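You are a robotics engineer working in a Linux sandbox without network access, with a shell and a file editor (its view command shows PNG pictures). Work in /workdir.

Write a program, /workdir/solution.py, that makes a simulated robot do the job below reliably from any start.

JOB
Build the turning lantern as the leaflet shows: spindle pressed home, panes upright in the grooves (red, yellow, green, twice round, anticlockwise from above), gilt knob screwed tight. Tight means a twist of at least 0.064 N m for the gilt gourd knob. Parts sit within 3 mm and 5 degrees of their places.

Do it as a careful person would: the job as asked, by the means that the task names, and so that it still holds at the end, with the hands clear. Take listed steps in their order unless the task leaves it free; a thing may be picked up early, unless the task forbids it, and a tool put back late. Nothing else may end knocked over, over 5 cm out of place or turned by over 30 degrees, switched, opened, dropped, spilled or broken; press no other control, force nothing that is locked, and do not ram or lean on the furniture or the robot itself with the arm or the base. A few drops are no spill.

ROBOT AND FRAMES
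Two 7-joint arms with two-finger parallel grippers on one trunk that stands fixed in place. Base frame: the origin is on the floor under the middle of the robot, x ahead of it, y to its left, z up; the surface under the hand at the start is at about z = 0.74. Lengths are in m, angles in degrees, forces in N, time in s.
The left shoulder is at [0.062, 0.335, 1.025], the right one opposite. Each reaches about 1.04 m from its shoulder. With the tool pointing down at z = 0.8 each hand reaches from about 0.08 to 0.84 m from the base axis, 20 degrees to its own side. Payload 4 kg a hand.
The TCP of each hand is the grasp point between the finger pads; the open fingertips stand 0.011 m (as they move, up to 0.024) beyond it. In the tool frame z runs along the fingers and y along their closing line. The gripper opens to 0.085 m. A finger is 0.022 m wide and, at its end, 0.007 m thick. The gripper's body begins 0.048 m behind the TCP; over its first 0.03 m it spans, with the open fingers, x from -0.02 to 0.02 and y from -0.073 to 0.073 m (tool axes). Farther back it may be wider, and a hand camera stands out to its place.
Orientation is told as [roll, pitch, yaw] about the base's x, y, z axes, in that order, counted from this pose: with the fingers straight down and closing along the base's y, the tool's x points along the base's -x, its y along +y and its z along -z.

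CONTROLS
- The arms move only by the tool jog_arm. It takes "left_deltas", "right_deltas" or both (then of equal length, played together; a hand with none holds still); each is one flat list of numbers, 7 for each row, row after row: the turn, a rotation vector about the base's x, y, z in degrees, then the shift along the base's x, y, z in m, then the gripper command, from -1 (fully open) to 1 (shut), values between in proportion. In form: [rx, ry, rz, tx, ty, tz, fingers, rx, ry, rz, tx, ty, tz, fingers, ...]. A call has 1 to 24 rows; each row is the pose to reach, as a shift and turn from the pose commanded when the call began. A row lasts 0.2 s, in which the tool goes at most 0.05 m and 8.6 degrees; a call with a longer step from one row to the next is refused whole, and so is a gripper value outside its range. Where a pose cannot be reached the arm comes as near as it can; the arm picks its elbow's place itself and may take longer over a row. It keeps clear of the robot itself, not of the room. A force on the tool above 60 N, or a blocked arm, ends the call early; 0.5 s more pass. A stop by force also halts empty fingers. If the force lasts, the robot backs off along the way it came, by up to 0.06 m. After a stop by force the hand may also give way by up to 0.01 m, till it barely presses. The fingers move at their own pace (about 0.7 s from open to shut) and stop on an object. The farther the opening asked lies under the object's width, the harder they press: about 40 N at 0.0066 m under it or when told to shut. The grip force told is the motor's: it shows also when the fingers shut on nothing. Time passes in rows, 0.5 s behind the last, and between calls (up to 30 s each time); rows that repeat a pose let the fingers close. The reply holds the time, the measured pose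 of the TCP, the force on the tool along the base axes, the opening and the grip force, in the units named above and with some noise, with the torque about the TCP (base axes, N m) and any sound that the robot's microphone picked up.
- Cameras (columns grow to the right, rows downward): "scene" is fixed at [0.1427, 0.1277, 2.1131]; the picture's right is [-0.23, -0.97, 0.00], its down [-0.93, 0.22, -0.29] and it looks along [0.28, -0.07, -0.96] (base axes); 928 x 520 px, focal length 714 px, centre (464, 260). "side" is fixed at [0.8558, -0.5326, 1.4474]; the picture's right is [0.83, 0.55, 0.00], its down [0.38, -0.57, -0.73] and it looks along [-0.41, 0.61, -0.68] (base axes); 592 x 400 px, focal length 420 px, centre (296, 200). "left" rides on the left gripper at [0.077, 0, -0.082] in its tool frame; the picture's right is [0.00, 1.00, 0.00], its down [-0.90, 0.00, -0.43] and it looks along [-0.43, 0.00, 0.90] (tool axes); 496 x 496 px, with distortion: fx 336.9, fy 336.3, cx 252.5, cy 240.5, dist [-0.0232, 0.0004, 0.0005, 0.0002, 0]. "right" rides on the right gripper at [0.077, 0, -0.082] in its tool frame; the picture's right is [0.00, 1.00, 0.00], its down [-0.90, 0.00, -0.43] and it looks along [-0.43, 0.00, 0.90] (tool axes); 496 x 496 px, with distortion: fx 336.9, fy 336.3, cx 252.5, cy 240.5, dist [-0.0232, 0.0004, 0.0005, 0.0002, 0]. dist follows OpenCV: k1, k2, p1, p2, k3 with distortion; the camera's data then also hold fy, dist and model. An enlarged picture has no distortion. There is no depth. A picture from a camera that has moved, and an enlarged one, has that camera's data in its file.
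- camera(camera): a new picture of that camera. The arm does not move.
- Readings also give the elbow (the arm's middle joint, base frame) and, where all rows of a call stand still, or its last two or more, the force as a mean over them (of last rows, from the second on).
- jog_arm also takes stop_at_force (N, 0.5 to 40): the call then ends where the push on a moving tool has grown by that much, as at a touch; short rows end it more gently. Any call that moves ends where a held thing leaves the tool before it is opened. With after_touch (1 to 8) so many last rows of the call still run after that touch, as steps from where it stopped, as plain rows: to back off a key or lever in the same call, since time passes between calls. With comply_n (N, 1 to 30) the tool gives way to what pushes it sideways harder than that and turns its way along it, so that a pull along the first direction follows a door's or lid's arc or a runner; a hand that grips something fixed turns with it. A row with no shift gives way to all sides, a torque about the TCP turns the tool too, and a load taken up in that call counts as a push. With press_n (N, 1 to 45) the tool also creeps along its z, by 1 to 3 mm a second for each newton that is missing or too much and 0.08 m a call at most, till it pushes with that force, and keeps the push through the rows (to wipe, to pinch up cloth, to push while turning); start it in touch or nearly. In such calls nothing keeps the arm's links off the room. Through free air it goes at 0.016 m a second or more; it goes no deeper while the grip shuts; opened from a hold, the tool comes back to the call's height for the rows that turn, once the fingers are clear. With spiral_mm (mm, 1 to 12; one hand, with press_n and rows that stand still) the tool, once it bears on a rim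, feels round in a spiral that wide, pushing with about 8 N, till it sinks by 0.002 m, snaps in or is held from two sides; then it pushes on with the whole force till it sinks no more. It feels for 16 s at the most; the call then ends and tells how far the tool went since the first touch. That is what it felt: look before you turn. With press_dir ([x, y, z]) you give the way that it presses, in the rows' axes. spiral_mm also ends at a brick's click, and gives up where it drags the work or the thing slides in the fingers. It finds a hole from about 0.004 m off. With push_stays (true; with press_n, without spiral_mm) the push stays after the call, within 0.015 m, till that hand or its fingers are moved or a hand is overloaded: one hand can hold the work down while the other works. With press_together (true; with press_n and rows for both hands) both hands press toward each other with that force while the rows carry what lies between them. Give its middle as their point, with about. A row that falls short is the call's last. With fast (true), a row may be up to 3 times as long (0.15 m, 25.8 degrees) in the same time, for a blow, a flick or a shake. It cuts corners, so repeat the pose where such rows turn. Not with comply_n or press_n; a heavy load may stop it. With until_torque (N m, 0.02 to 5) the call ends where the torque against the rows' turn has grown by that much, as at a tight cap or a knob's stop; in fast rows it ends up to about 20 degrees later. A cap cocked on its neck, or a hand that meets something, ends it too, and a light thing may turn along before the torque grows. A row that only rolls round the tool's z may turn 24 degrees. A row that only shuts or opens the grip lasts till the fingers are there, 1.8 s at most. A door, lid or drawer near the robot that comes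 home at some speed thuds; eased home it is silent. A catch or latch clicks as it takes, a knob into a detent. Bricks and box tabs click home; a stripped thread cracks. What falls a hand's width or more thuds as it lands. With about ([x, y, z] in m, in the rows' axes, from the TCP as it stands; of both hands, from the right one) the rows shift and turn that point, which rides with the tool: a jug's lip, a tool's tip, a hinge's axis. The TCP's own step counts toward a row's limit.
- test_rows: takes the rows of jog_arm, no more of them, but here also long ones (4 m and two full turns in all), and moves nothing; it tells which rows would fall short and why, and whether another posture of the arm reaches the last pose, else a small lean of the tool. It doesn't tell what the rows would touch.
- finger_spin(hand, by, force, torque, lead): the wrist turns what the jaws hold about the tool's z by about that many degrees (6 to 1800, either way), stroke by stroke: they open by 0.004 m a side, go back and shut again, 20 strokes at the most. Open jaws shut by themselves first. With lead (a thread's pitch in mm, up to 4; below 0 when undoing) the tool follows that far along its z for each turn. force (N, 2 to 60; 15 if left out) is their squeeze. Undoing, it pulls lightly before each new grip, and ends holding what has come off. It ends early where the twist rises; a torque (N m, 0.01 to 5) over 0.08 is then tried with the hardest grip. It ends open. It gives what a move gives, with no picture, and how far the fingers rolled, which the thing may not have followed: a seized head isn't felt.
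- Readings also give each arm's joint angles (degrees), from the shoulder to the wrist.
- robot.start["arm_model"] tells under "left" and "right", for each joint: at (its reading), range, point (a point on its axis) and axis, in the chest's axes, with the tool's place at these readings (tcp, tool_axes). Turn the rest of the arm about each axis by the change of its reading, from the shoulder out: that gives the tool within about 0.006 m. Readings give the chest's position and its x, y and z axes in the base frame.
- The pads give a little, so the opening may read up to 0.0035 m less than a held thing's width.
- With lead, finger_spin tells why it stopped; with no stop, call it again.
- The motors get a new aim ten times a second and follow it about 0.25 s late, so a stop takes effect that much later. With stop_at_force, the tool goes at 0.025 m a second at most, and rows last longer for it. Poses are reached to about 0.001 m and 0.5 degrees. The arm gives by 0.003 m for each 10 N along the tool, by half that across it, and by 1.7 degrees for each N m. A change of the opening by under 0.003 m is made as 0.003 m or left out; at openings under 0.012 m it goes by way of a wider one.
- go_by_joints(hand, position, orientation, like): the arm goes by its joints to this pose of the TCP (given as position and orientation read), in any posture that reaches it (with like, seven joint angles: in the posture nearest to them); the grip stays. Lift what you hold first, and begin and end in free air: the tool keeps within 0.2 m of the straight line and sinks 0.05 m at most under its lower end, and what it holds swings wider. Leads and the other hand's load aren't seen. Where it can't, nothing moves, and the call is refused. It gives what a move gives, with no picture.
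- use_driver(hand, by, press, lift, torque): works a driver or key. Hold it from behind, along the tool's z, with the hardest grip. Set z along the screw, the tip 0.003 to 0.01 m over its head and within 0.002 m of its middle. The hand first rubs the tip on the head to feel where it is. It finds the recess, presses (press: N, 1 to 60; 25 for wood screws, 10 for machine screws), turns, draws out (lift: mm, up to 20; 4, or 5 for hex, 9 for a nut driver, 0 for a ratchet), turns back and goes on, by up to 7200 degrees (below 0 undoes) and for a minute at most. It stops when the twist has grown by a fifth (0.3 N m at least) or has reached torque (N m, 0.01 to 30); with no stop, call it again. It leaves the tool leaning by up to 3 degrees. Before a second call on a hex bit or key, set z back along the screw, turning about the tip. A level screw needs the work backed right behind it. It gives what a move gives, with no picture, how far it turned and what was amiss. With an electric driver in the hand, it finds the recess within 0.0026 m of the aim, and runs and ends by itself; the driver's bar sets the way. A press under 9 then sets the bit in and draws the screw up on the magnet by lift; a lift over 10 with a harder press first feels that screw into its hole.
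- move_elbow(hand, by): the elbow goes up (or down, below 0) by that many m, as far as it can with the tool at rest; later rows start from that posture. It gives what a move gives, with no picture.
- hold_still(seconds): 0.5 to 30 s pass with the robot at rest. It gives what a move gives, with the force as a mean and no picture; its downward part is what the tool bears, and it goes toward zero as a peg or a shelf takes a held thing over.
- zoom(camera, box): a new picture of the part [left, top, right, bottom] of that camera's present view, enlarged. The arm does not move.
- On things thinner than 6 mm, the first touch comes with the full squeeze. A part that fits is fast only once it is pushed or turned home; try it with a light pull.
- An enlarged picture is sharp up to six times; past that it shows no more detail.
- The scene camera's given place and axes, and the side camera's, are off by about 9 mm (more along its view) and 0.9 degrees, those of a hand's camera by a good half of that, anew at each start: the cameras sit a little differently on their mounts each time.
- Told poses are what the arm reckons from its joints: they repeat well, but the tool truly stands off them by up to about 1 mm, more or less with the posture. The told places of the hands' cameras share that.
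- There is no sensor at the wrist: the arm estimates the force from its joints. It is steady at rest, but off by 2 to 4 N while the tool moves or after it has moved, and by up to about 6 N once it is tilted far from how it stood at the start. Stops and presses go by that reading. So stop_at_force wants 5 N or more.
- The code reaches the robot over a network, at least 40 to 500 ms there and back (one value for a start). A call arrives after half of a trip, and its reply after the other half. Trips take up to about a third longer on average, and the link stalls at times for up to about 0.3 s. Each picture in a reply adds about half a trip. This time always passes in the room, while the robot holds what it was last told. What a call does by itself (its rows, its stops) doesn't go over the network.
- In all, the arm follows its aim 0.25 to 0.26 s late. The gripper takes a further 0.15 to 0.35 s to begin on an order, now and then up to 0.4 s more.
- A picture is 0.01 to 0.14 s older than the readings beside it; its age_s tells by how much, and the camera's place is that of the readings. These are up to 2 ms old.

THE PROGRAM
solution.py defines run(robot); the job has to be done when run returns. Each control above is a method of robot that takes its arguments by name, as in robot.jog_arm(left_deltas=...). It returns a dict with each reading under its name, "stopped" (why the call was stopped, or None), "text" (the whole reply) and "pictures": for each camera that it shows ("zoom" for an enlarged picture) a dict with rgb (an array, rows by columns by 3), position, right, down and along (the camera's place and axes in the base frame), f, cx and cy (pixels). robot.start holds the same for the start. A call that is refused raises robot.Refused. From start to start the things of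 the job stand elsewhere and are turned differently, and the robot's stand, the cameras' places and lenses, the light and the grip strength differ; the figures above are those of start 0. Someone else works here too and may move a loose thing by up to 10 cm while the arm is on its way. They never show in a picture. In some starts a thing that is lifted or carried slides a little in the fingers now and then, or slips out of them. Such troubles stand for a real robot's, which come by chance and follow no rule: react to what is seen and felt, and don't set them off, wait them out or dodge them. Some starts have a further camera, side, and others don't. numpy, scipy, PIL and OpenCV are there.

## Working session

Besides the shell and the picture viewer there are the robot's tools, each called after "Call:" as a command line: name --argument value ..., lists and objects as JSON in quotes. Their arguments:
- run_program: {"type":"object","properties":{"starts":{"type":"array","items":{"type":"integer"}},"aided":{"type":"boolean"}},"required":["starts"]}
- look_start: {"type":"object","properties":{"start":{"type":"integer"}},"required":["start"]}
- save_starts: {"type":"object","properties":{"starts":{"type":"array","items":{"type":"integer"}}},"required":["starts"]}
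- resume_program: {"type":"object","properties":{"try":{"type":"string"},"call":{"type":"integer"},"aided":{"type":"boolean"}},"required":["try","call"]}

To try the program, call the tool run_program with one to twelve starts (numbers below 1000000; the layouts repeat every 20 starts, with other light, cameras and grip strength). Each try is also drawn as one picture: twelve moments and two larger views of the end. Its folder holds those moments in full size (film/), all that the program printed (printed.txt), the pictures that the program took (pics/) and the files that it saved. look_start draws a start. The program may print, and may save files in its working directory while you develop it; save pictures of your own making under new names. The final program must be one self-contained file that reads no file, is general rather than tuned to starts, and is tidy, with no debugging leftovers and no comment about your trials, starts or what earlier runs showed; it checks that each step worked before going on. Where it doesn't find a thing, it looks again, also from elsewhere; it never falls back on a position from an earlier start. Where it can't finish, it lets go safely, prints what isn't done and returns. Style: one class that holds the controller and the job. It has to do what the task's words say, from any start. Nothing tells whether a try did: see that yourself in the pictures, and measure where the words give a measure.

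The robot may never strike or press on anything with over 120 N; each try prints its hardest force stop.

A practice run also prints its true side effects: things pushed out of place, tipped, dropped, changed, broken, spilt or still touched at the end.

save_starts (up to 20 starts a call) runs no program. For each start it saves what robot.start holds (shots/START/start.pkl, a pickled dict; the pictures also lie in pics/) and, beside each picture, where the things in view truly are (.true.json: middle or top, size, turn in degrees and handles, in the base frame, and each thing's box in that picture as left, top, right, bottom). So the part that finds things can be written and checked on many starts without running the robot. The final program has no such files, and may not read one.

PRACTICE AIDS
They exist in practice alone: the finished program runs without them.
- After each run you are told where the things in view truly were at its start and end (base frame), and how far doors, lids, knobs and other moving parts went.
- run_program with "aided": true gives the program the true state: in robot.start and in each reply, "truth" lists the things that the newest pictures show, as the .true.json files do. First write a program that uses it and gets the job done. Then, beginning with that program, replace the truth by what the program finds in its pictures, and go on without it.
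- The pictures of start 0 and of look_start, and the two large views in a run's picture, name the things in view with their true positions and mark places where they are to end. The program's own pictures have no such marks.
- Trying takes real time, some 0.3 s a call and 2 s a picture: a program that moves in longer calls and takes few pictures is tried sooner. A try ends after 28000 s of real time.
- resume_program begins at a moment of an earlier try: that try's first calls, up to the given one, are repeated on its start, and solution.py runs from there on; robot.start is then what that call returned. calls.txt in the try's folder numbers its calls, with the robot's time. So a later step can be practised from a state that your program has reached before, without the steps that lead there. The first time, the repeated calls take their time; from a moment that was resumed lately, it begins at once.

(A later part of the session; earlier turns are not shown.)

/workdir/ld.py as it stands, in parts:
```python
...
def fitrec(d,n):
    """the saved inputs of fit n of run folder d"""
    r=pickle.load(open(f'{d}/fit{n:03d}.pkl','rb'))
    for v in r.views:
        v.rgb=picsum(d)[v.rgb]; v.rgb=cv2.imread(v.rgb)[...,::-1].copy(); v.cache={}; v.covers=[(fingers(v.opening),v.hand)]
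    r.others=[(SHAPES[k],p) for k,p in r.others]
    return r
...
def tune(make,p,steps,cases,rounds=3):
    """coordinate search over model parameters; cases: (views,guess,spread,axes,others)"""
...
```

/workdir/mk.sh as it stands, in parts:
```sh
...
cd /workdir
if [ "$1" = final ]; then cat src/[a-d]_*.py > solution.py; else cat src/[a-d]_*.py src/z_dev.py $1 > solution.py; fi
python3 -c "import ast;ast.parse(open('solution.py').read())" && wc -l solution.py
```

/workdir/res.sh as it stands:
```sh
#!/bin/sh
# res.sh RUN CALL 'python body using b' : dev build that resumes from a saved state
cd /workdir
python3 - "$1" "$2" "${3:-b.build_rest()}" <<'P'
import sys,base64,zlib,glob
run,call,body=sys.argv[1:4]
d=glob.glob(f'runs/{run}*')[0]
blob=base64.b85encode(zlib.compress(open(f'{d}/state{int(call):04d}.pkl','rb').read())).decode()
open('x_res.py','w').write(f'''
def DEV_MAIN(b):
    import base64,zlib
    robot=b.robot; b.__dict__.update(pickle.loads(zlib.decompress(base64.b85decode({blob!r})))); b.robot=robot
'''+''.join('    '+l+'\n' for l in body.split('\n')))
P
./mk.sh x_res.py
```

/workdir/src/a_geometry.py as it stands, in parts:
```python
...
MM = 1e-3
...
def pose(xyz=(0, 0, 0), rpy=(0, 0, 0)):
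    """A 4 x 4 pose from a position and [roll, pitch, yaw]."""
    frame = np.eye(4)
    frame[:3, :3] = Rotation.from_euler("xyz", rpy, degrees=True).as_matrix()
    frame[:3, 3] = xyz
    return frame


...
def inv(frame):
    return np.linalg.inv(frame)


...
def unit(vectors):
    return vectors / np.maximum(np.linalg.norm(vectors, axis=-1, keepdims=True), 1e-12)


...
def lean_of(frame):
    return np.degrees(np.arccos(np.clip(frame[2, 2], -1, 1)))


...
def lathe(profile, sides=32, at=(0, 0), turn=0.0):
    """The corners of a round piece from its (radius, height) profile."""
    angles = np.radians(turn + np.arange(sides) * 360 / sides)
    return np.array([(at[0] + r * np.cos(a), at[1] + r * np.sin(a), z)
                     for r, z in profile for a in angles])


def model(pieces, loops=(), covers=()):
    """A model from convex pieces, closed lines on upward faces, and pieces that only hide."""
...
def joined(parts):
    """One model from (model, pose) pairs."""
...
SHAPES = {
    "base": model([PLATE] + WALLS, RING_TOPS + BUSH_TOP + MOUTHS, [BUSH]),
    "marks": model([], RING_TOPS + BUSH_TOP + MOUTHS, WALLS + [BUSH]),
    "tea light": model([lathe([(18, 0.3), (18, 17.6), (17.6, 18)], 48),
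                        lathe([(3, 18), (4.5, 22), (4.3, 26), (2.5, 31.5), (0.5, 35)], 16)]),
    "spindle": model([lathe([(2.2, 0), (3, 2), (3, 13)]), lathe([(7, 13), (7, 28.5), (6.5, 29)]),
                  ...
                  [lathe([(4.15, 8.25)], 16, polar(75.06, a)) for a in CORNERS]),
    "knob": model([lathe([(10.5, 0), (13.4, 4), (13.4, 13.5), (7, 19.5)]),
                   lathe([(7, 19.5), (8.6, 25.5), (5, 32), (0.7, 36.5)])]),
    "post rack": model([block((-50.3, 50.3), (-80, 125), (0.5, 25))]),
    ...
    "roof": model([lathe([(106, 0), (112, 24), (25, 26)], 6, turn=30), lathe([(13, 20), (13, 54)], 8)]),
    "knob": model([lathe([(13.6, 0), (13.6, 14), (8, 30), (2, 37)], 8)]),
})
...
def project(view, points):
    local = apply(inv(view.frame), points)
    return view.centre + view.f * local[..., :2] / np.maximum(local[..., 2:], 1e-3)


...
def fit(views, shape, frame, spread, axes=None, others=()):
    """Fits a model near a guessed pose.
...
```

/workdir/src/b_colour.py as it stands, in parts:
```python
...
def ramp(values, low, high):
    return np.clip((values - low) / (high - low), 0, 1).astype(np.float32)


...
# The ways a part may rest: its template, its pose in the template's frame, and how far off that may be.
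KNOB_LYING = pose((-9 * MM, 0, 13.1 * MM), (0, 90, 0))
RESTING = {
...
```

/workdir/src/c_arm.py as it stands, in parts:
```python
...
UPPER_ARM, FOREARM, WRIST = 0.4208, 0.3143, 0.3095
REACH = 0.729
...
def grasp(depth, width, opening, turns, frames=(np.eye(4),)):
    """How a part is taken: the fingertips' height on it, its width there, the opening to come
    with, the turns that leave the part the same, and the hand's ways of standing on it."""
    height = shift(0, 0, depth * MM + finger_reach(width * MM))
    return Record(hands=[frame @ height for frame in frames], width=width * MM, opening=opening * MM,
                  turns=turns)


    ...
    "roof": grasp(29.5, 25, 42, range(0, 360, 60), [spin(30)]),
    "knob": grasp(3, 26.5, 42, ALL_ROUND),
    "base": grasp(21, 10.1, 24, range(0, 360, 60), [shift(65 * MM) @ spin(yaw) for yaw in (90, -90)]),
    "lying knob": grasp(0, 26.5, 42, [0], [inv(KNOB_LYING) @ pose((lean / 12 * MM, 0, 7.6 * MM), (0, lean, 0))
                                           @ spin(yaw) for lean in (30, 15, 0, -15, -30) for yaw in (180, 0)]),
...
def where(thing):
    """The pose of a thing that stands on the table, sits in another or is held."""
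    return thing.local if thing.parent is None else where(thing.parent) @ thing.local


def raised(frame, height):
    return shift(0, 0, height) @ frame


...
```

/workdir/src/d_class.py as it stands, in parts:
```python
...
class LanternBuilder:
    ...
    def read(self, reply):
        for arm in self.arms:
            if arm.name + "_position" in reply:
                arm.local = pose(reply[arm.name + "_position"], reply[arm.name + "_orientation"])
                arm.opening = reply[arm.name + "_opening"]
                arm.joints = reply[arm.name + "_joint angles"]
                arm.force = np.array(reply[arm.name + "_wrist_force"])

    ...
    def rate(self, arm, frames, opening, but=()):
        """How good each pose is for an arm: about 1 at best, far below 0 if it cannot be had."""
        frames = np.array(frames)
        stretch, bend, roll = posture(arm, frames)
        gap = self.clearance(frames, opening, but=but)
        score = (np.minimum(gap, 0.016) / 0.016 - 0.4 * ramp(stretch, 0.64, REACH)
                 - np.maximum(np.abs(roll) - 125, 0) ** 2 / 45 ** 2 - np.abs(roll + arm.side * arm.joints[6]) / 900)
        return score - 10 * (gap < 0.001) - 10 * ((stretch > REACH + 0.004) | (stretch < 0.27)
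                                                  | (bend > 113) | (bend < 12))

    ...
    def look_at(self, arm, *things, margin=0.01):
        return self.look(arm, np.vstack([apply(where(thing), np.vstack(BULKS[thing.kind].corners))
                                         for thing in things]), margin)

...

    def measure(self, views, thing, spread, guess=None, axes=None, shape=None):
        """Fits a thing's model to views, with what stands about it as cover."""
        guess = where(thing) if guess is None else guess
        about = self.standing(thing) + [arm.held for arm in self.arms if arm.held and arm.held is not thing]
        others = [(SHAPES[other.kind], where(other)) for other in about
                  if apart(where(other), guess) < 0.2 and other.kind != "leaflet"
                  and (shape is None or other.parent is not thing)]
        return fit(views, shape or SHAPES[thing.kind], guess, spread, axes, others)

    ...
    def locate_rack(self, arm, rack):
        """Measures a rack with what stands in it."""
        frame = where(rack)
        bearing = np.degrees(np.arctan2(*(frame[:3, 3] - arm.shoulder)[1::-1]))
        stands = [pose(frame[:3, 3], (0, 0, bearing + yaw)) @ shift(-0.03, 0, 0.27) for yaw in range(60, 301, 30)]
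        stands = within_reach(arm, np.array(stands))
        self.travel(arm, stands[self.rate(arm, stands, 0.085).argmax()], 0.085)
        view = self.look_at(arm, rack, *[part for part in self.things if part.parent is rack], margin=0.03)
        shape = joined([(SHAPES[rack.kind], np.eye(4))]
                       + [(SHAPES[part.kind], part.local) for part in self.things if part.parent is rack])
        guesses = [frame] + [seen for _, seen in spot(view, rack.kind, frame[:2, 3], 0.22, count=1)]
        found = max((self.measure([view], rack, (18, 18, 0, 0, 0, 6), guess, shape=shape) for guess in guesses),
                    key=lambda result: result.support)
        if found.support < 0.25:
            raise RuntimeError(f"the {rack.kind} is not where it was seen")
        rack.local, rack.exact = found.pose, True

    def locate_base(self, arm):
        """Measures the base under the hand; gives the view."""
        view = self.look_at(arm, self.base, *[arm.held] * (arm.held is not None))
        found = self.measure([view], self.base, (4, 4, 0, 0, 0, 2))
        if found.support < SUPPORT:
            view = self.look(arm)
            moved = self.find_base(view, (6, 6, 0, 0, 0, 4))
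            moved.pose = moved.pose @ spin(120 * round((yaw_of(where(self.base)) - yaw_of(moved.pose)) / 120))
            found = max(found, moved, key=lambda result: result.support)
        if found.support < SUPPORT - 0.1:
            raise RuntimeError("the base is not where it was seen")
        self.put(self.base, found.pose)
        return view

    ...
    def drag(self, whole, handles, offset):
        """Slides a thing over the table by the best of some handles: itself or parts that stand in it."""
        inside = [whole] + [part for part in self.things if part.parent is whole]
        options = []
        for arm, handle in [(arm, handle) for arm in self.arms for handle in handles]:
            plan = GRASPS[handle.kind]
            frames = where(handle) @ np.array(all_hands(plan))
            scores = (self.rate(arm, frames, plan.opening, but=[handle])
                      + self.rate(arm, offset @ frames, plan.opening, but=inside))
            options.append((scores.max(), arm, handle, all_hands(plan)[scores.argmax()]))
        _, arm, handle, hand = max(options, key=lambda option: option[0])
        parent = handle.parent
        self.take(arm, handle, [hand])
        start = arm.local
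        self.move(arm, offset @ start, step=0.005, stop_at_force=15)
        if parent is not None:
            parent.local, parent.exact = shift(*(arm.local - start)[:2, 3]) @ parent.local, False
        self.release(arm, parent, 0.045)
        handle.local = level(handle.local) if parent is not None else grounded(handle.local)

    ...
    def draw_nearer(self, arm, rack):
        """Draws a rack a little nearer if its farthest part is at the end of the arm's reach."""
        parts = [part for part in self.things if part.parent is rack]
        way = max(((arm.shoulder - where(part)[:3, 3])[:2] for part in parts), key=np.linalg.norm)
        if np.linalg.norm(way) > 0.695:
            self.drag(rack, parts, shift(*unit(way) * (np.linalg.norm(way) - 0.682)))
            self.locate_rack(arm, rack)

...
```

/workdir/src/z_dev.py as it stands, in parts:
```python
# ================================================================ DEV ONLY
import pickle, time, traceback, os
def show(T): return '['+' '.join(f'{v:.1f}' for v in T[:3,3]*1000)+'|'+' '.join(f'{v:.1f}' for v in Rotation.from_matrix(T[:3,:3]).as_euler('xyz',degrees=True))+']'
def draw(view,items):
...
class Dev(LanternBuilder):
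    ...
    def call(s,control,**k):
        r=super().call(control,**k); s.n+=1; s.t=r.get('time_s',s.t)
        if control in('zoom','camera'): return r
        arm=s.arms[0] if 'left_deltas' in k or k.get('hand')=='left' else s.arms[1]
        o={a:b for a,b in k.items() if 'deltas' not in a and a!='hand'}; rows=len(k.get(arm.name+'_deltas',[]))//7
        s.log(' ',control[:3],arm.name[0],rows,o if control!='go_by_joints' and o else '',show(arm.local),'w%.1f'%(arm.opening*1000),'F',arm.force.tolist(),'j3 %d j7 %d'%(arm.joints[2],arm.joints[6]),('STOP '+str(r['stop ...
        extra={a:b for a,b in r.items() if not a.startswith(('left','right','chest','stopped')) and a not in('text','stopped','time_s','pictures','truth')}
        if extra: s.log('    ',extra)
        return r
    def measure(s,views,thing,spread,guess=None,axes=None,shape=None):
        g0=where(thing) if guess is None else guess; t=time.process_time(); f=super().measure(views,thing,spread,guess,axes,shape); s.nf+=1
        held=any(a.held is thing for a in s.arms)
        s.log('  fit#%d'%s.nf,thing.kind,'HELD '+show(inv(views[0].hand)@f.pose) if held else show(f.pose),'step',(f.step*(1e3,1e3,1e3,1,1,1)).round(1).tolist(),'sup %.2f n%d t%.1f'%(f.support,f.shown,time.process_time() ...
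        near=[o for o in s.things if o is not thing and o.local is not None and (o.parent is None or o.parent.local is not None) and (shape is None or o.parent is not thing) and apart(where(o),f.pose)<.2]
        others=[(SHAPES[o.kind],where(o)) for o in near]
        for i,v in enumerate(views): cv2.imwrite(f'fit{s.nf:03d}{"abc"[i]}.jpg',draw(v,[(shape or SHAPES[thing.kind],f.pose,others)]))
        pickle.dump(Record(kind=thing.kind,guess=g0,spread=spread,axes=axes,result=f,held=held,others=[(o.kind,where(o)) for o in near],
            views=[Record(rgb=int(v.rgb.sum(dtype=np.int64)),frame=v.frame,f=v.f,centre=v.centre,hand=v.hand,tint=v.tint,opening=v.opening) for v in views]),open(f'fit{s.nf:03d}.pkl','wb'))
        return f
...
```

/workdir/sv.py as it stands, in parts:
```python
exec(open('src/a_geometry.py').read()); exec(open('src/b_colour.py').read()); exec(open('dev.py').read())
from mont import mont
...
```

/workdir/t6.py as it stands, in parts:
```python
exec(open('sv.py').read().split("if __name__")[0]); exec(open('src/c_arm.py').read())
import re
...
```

View /workdir/v/m.jpg

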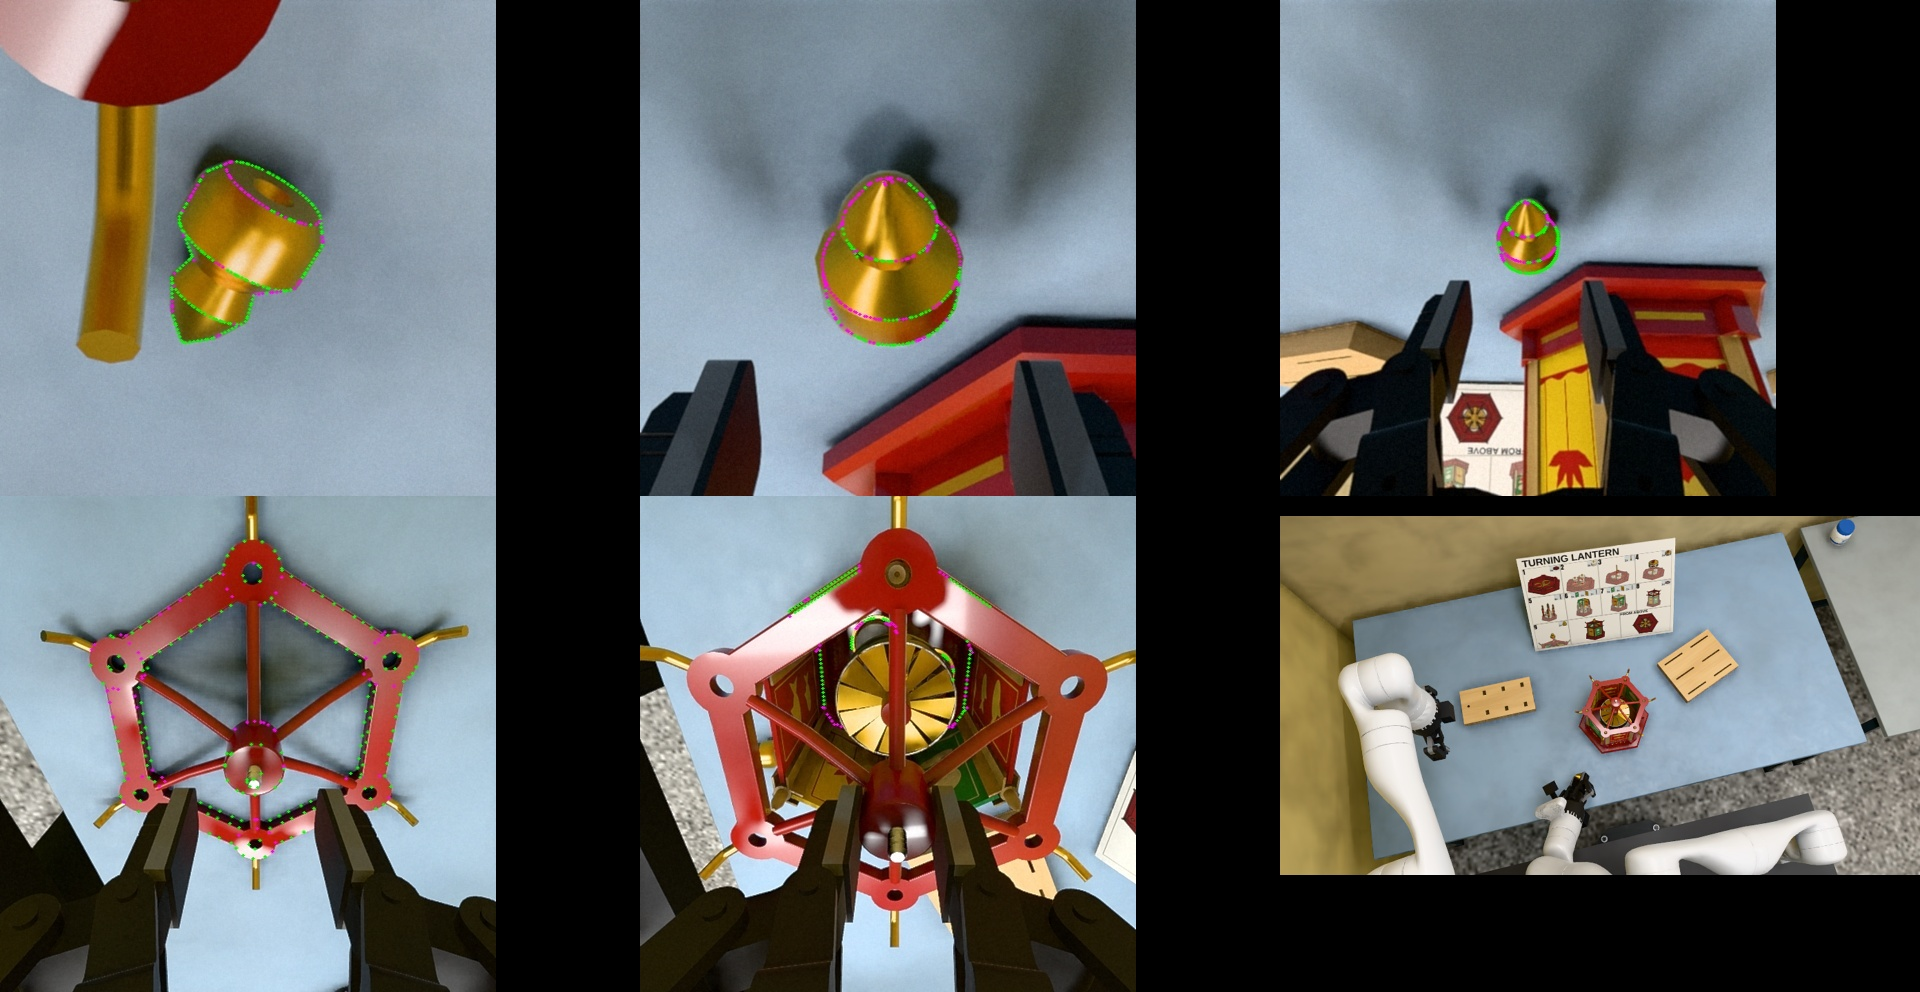

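```bash
cd /workdir && cat > t.py <<'E'
from ld import *
import warnings; warnings.simplefilter('ignore')
d='runs/014_start0'
R=[fitrec(d,n) for n in (118,121,125)]
views=[r.views[0] for r in R]
def make(p): return model([lathe([(p['r0'],0),(p['R'],p['h1']),(p['R'],p['h2']),(p['rn'],p['hn'])],12,turn=15),lathe([(p['rn'],p['hn']),(p['ru'],p['hu']),(p['rv'],p['hv']),(.5,p['H'])],12,turn=15)])
p=dict(r0=11,R=14.4,h1=4,h2=14,rn=7.3,hn=20.5,ru=9.2,hu=26.5,rv=5.3,hv=33.5,H=38.5)
g=raised(R[1].result.pose,.001); ax=g@inv(KNOB_LYING)
for it in range(2):
    f=fit(views[1:]+views[:1],make(p),g,(2,1,2,0,4,2),ax); g=f.pose; print(show(g@pose(rpy=(0,-90,0))),f.support)
    p=tune(make,p,{k:(.5 if k[0] in 'rR' else .8) for k in p},[(views,g,(1,1,1,0,2,1),ax,())],2)
f=fit(views[1:]+views[:1],make(p),g,(2,1,2,0,4,2),ax); g=f.pose; print(show(g@pose(rpy=(0,-90,0))),f.support)
cv2.imwrite('v/m.jpg',cv2.resize(np.hstack([draw(v,[(make(p),g,())])[130:380,120:370] for v in views]),None,fx=2.2,fy=2.2))
E
python3 t.py
```

```text
[361.6 -69.2 752.1|0.0 1.8 180.0] 0.30706290021442834
start 0.309
0.419 {'r0': 12.0, 'R': 13.9, 'h1': 6.4, 'h2': 14, 'rn': 6.8, 'hn': 20.5, 'ru': 9.2, 'hu': 26.5, 'rv': 5.3, 'hv': 33.5, 'H': 38.5}
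0.429 {'r0': 12.25, 'R': 13.9, 'h1': 5.2, 'h2': 14, 'rn': 6.55, 'hn': 20.5, 'ru': 9.2, 'hu': 26.5, 'rv': 5.3, 'hv': 33.5, 'H': 38.5}
[361.4 -69.1 752.0|0.0 2.6 -179.7] 0.42301853633792635
start 0.423
0.426 {'r0': 12.25, 'R': 13.9, 'h1': 6.0, 'h2': 14, 'rn': 6.55, 'hn': 20.5, 'ru': 9.2, 'hu': 26.5, 'rv': 5.3, 'hv': 33.5, 'H': 38.5}
0.433 {'r0': 12.25, 'R': 13.9, 'h1': 6.0, 'h2': 14, 'rn': 6.55, 'hn': 20.5, 'ru': 8.95, 'hu': 26.5, 'rv': 5.3, 'hv': 33.5, 'H': 38.1}
[362.2 -68.8 754.4|0.0 2.8 -179.6] 0.4685483640306176
```

View /workdir/v/m.jpg

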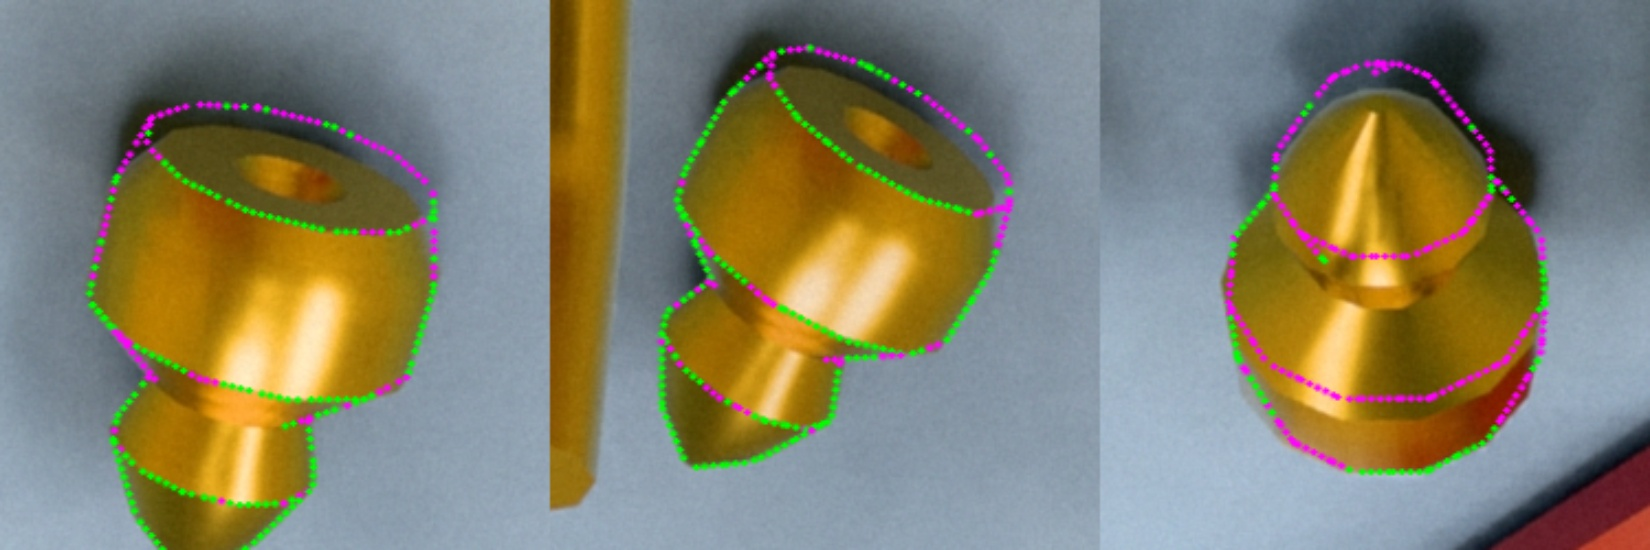

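```bash
cd /workdir && cat > t.py <<'E'
from ld import *
d='runs/014_start0'
R=[fitrec(d,n) for n in (118,121,125)]
V=[r.views[0] for r in R]
def px(x,y): return np.array([120+(x+.5)/2.2-.5,130+(y+.5)/2.2-.5])
def ray(v,p): return v.frame[:3,3], unit(v.frame[:3,:3]@np.append((p-v.centre)/v.f,1))
def tri(*obs):
    A=np.zeros((3,3));b=np.zeros(3)
    for v,p in obs:
        o,u=ray(v,p); M=np.eye(3)-np.outer(u,u); A+=M; b+=M@o
    X=np.linalg.solve(A,b); return X*1000,[(project(v,X)-p).round(1) for v,p in obs]
print('tip',tri((V[1],px(140,466)),(V[2],px(274,112))))
print('bore',tri((V[0],px(290,178)),(V[1],px(338,138))))
for z in (.752,.754,.756):
    o,u=ray(V[1],px(338,138)); print((o+u*(z-o[2])/u[2])*1000)
ims=[cv2.resize(v.rgb[140:360,150:350,::-1],None,fx=3,fy=3,interpolation=cv2.INTER_CUBIC) for v in V[1:]]
for im in ims:
    for k in range(0,660,60): cv2.line(im,(0,k),(8,k),(0,0,255)); cv2.line(im,(k,0),(k,8),(0,0,255))
cv2.imwrite('v/m.jpg',np.hstack(ims))
E
python3 t.py
```

```text
tip (array([325.436, -69.04 , 755.695]), [array([1.5, 0.7]), array([ 2. , -0.3])])
bore (array([361.619, -68.846, 755.338]), [array([ 0. , -0.3]), array([-0.1,  0.2])])
[360.651 -69.393 752.   ]
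[361.261 -69.059 754.   ]
[361.871 -68.725 756.   ]
```

View /workdir/v/m.jpg

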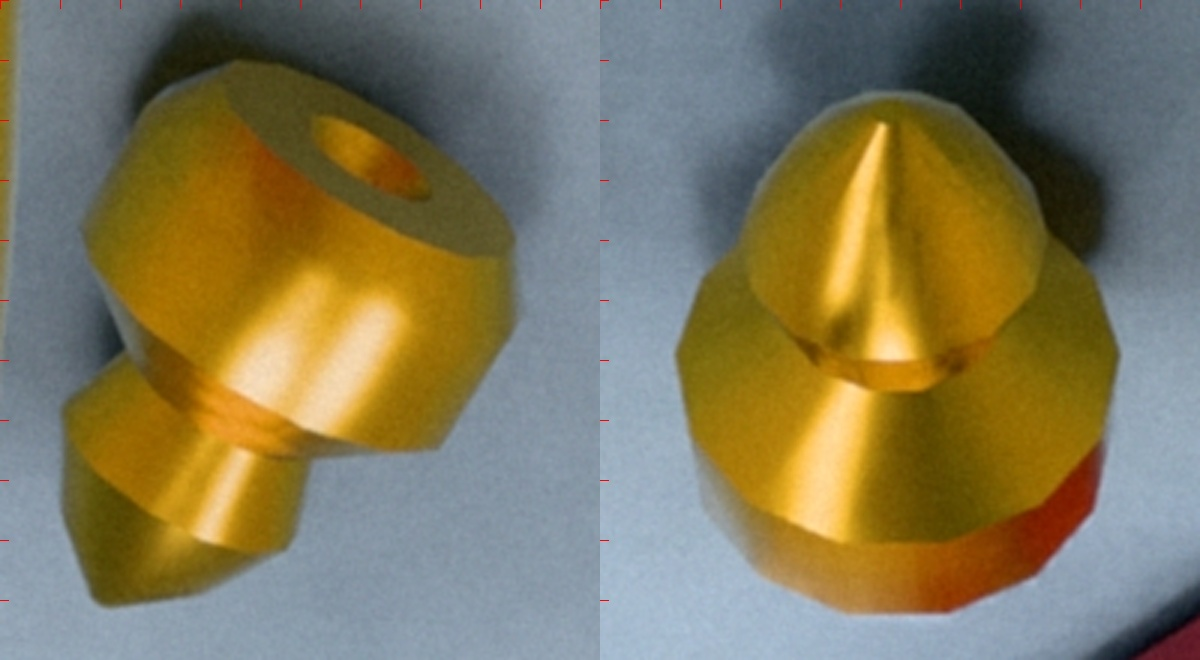

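```bash
cd /workdir && cat > t.py <<'E'
from ld import *
import warnings; warnings.simplefilter('ignore')
d='runs/014_start0'
R=[fitrec(d,n) for n in (118,121,125)]
views=[r.views[0] for r in R]
def make(p): return model([lathe([(p['r0'],0),(p['R'],p['h1']),(p['R'],p['h2']),(p['rn'],p['hn'])],28),lathe([(p['rn'],p['hn']),(p['ru'],p['hu']),(p['rv'],p['hv']),(.5,p['H'])],28)])
p=dict(r0=11,R=13.8,h1=4,h2=13.5,rn=6,hn=19.5,ru=8.7,hu=25.5,rv=5.3,hv=31.5,H=36.3)
g=pose((.3615,-.069,.755),(0,0,180))@pose(rpy=(0,90,0)); ax=g@inv(KNOB_LYING)
for it in range(3):
    f=fit(views[1:]+views[:1],make(p),g,(.6,.6,.6,0,0,1),ax); g=f.pose; print(show(g@pose(rpy=(0,-90,0))),f.support)
    p=tune(make,p,{k:(.5 if k[0] in 'rR' else .8) for k in p},[([v],g,(.4,.4,.3,0,0,.5),ax,()) for v in views[1:]],2)
F=[fit([v],make(p),g,(2,2,0,0,0,3),ax) for v in views]
for f in F: print(show(f.pose@pose(rpy=(0,-90,0))),f.support)
cv2.imwrite('v/m.jpg',cv2.resize(np.hstack([draw(v,[(make(p),f.pose,())])[130:380,120:370] for v,f in zip(views,F)]),None,fx=2.2,fy=2.2))
E
python3 t.py
```

```text
[361.5 -68.8 754.9|0.0 0.0 179.8] 0.5208992857495078
start 0.596
0.659 {'r0': 11, 'R': 13.8, 'h1': 4.8, 'h2': 13.5, 'rn': 6.5, 'hn': 18.7, 'ru': 8.7, 'hu': 25.5, 'rv': 5.3, 'hv': 31.5, 'H': 36.3}
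0.703 {'r0': 10.75, 'R': 13.8, 'h1': 4.8, 'h2': 13.1, 'rn': 7.25, 'hn': 18.7, 'ru': 8.7, 'hu': 25.5, 'rv': 5.55, 'hv': 31.1, 'H': 36.3}
[361.5 -68.8 755.1|0.0 0.0 179.8] 0.629146107012306
start 0.704
0.706 {'r0': 10.75, 'R': 13.8, 'h1': 4.8, 'h2': 13.1, 'rn': 7.25, 'hn': 18.7, 'ru': 8.7, 'hu': 24.7, 'rv': 5.55, 'hv': 31.1, 'H': 36.3}
0.709 {'r0': 11.0, 'R': 13.8, 'h1': 4.8, 'h2': 13.1, 'rn': 7.25, 'hn': 18.7, 'ru': 8.7, 'hu': 24.7, 'rv': 5.55, 'hv': 31.1, 'H': 36.3}
[361.4 -68.9 755.0|0.0 0.0 179.7] 0.6046846772308916
start 0.705
0.705 {'r0': 11.0, 'R': 13.8, 'h1': 4.8, 'h2': 13.1, 'rn': 7.25, 'hn': 18.7, 'ru': 8.7, 'hu': 24.7, 'rv': 5.55, 'hv': 31.1, 'H': 36.3}
0.706 {'r0': 11.0, 'R': 13.8, 'h1': 4.8, 'h2': 13.1, 'rn': 7.25, 'hn': 19.1, 'ru': 8.7, 'hu': 24.7, 'rv': 5.55, 'hv': 31.1, 'H': 36.3}
[361.4 -68.8 755.0|0.0 0.0 179.8] 0.6980797476436698
[361.5 -68.6 755.0|0.0 0.0 -180.0] 0.7406701466125074
[361.8 -69.2 755.0|0.0 0.0 180.0] 0.6826052503854982
```

View /workdir/v/m.jpg

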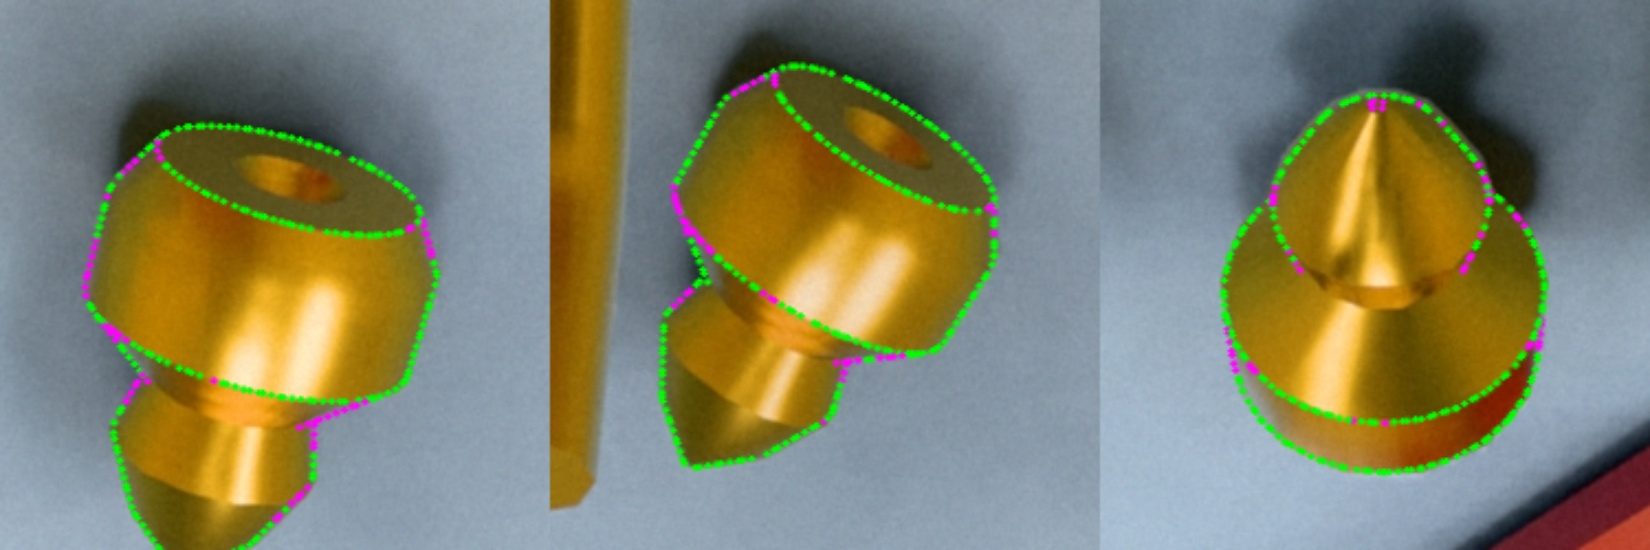

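```bash
cd /workdir && python3 - <<'E'
p='src/a_geometry.py'; s=open(p).read()
s=s.replace('''lathe([(10.5, 0), (13.4, 4), (13.4, 13.5), (7, 19.5)]),
                   lathe([(7, 19.5), (8.6, 25.5), (5, 32), (0.7, 36.5)])]),''','''lathe([(11, 0), (13.9, 4.8), (13.9, 13.1), (7.2, 19.1)], 28),
                   lathe([(7.2, 19.1), (8.8, 24.7), (5.55, 31.1), (0.5, 36.3)], 28)]),''')
s=s.replace("lathe([(13.6, 0), (13.6, 14), (8, 30), (2, 37)], 8)","lathe([(14, 0), (14, 14), (8, 30), (2, 37)], 8)")
open(p,'w').write(s)
p='src/b_colour.py'; s=open(p).read()
s=s.replace("13.1 * MM), (0, 90, 0))","14.5 * MM), (0, 90, 0))")
open(p,'w').write(s)
p='src/c_arm.py'; s=open(p).read()
s=s.replace("grasp(3, 26.5, 42,","grasp(3, 27.8, 44,").replace("grasp(0, 26.5, 42,","grasp(0, 27.8, 44,").replace("7.6 * MM","8.8 * MM")
open(p,'w').write(s)
p='src/d_class.py'; s=open(p).read()
s=s.replace('''        score = (np.minimum(gap, 0.016) / 0.016 - 0.4 * ramp(stretch, 0.64, REACH)
''','''        wrist = frames[:, :3, 3] + WRIST * frames[:, :3, 2]
        score = (np.minimum(gap, 0.016) / 0.016 - 0.4 * ramp(stretch, 0.64, REACH) - 0.5 * ramp(bend, 30, 12)
                 - 3 * ramp(wrist[:, 0], 0.27, 0.17) - 3 * ramp(-arm.side * wrist[:, 1], 0.2, 0.35)
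''')
s=s.replace('''    def measure(self, views, thing, spread, guess=None, axes=None, shape=None):
        """Fits a thing's model to views, with what stands about it as cover."""
        guess = where(thing) if guess is None else guess
''','''    def inside(self, thing):
        return [part for part in self.things if part.parent is thing]

    def measure(self, views, thing, spread, guess=None, axes=None, whole=False):
        """Fits a thing's model to views, alone or whole, with all that stands in it."""
        guess = where(thing) if guess is None else guess
        shape = joined([(SHAPES[thing.kind], np.eye(4))]
                       + [(SHAPES[part.kind], part.local) for part in self.inside(thing) if whole])
''')
s=s.replace("and (shape is None or other.parent is not thing)]","and not (whole and other.parent is thing)]")
s=s.replace("fit(views, shape or SHAPES[thing.kind], guess","fit(views, shape, guess")
s=s.replace('''        view = self.look_at(arm, rack, *[part for part in self.things if part.parent is rack], margin=0.03)
        shape = joined([(SHAPES[rack.kind], np.eye(4))]
                       + [(SHAPES[part.kind], part.local) for part in self.things if part.parent is rack])
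''','''        view = self.look_at(arm, rack, *self.inside(rack), margin=0.03)
''')
s=s.replace("guess, shape=shape) for","guess, whole=True) for")
s=s.replace("found = self.measure([view], self.base, (4, 4, 0, 0, 0, 2))","covered = self.roof.parent is not None\n        found = self.measure([view], self.base, (4, 4, 0, 0, 0, 2), whole=covered)")
s=s.replace("[whole] + [part for part in self.things if part.parent is whole]","[whole] + self.inside(whole)").replace("parts = [part for part in self.things if part.parent is rack]","parts = self.inside(rack)")
open(p,'w').write(s)
p='src/z_dev.py'; s=open(p).read()
s=s.replace("axes=None,shape=None):","axes=None,whole=False):").replace("guess,axes,shape); s.nf+=1","guess,axes,whole); s.nf+=1\n        shape=joined([(SHAPES[thing.kind],np.eye(4))]+[(SHAPES[q.kind],q.local) for q in s.inside(thing)]) if whole else None")
s=s.replace("held=held,","held=held,inside=[(q.kind,q.local) for q in s.inside(thing)] if whole else [],")
s=s.replace("import pickle, time, traceback, os","import pickle, time, traceback, os, warnings\nwarnings.filterwarnings('ignore','Gimbal')")
s=s.replace("'j3 %d j7 %d'%(arm.joints[2],arm.joints[6])","'j3 %d j7 %d'%(arm.joints[2],arm.joints[6]) if lean_of(arm.local)<10 else str([round(q) for q in arm.joints])")
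open(p,'w').write(s)
E
./res.sh 013 300
```

```text
1509 solution.py
```

Call:
resume_program --try "013_start0" --call 300

```text
start 0: the program ran to its end; ended at 933 s after 65 calls; force stops 0; side effects: none; picture: runs/015_start0/film.png
truly, at the start (base frame, m): lantern base middle [0.482, 0.007, 0.758], turned -93.0 degrees; battery tea light middle [0.292, -0.008, 0.757], turned -157.0 degrees; battery tea light middle [0.408, 0.17, 0.757], turned 96.0 degrees; battery tea light middle [0.311, 0.118, 0.757], turned 123.0 degrees; paper carp wheel middle [0.397, -0.214, 0.768], turned 144.0 degrees; grooved lantern post middle [0.584, 0.356, 0.818], turned -90.0 degrees; grooved lantern post middle [0.583, 0.301, 0.818], turned -90.0 degrees; grooved lantern post middle [0.583, 0.246, 0.818], turned -90.0 degrees; grooved lantern post middle [0.644, 0.356, 0.818], turned -90.0 degrees; grooved lantern post middle [0.643, 0.301, 0.818], turned -90.0 degrees; grooved lantern post middle [0.643, 0.246, 0.818], turned -90.0 degrees; red lantern pane middle [0.52, -0.246, 0.798], turned -68.0 degrees; yellow lantern pane middle [0.556, -0.335, 0.798], turned -68.0 degrees; green lantern pane middle [0.571, -0.225, 0.798], turned -68.0 degrees; red lantern pane middle [0.607, -0.314, 0.798], turned -68.0 degrees; yellow lantern pane middle [0.622, -0.205, 0.798], turned -68.0 degrees
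truly, at the end (base frame, m): lantern base middle [0.483, 0.008, 0.758], turned -93.0 degrees; battery tea light middle [0.47, 0.034, 0.772], turned 170.0 degrees; battery tea light middle [0.467, -0.016, 0.772], turned 95.0 degrees; paper carp wheel middle [0.483, 0.008, 0.829], turned 171.0 degrees; grooved lantern post middle [0.544, -0.031, 0.829], turned -33.0 degrees; grooved lantern post middle [0.418, -0.025, 0.829], turned -153.0 degrees; grooved lantern post middle [0.479, -0.064, 0.828], turned -93.0 degrees; grooved lantern post middle [0.487, 0.081, 0.829], turned 87.0 degrees; grooved lantern post middle [0.548, 0.041, 0.829], turned 27.0 degrees; grooved lantern post middle [0.422, 0.048, 0.828], turned 147.0 degrees; red lantern pane middle [0.548, 0.005, 0.83], turned -94.0 degrees; yellow lantern pane middle [0.519, 0.063, 0.83], turned -33.0 degrees; green lantern pane middle [0.512, -0.05, 0.83], turned 27.0 degrees; red lantern pane middle [0.418, 0.012, 0.83], turned 86.0 degrees; yellow lantern pane middle [0.447, -0.046, 0.83], turned -33.0 degrees; green lantern pane middle [0.454, 0.066, 0.83], turned -154.0 degrees
```

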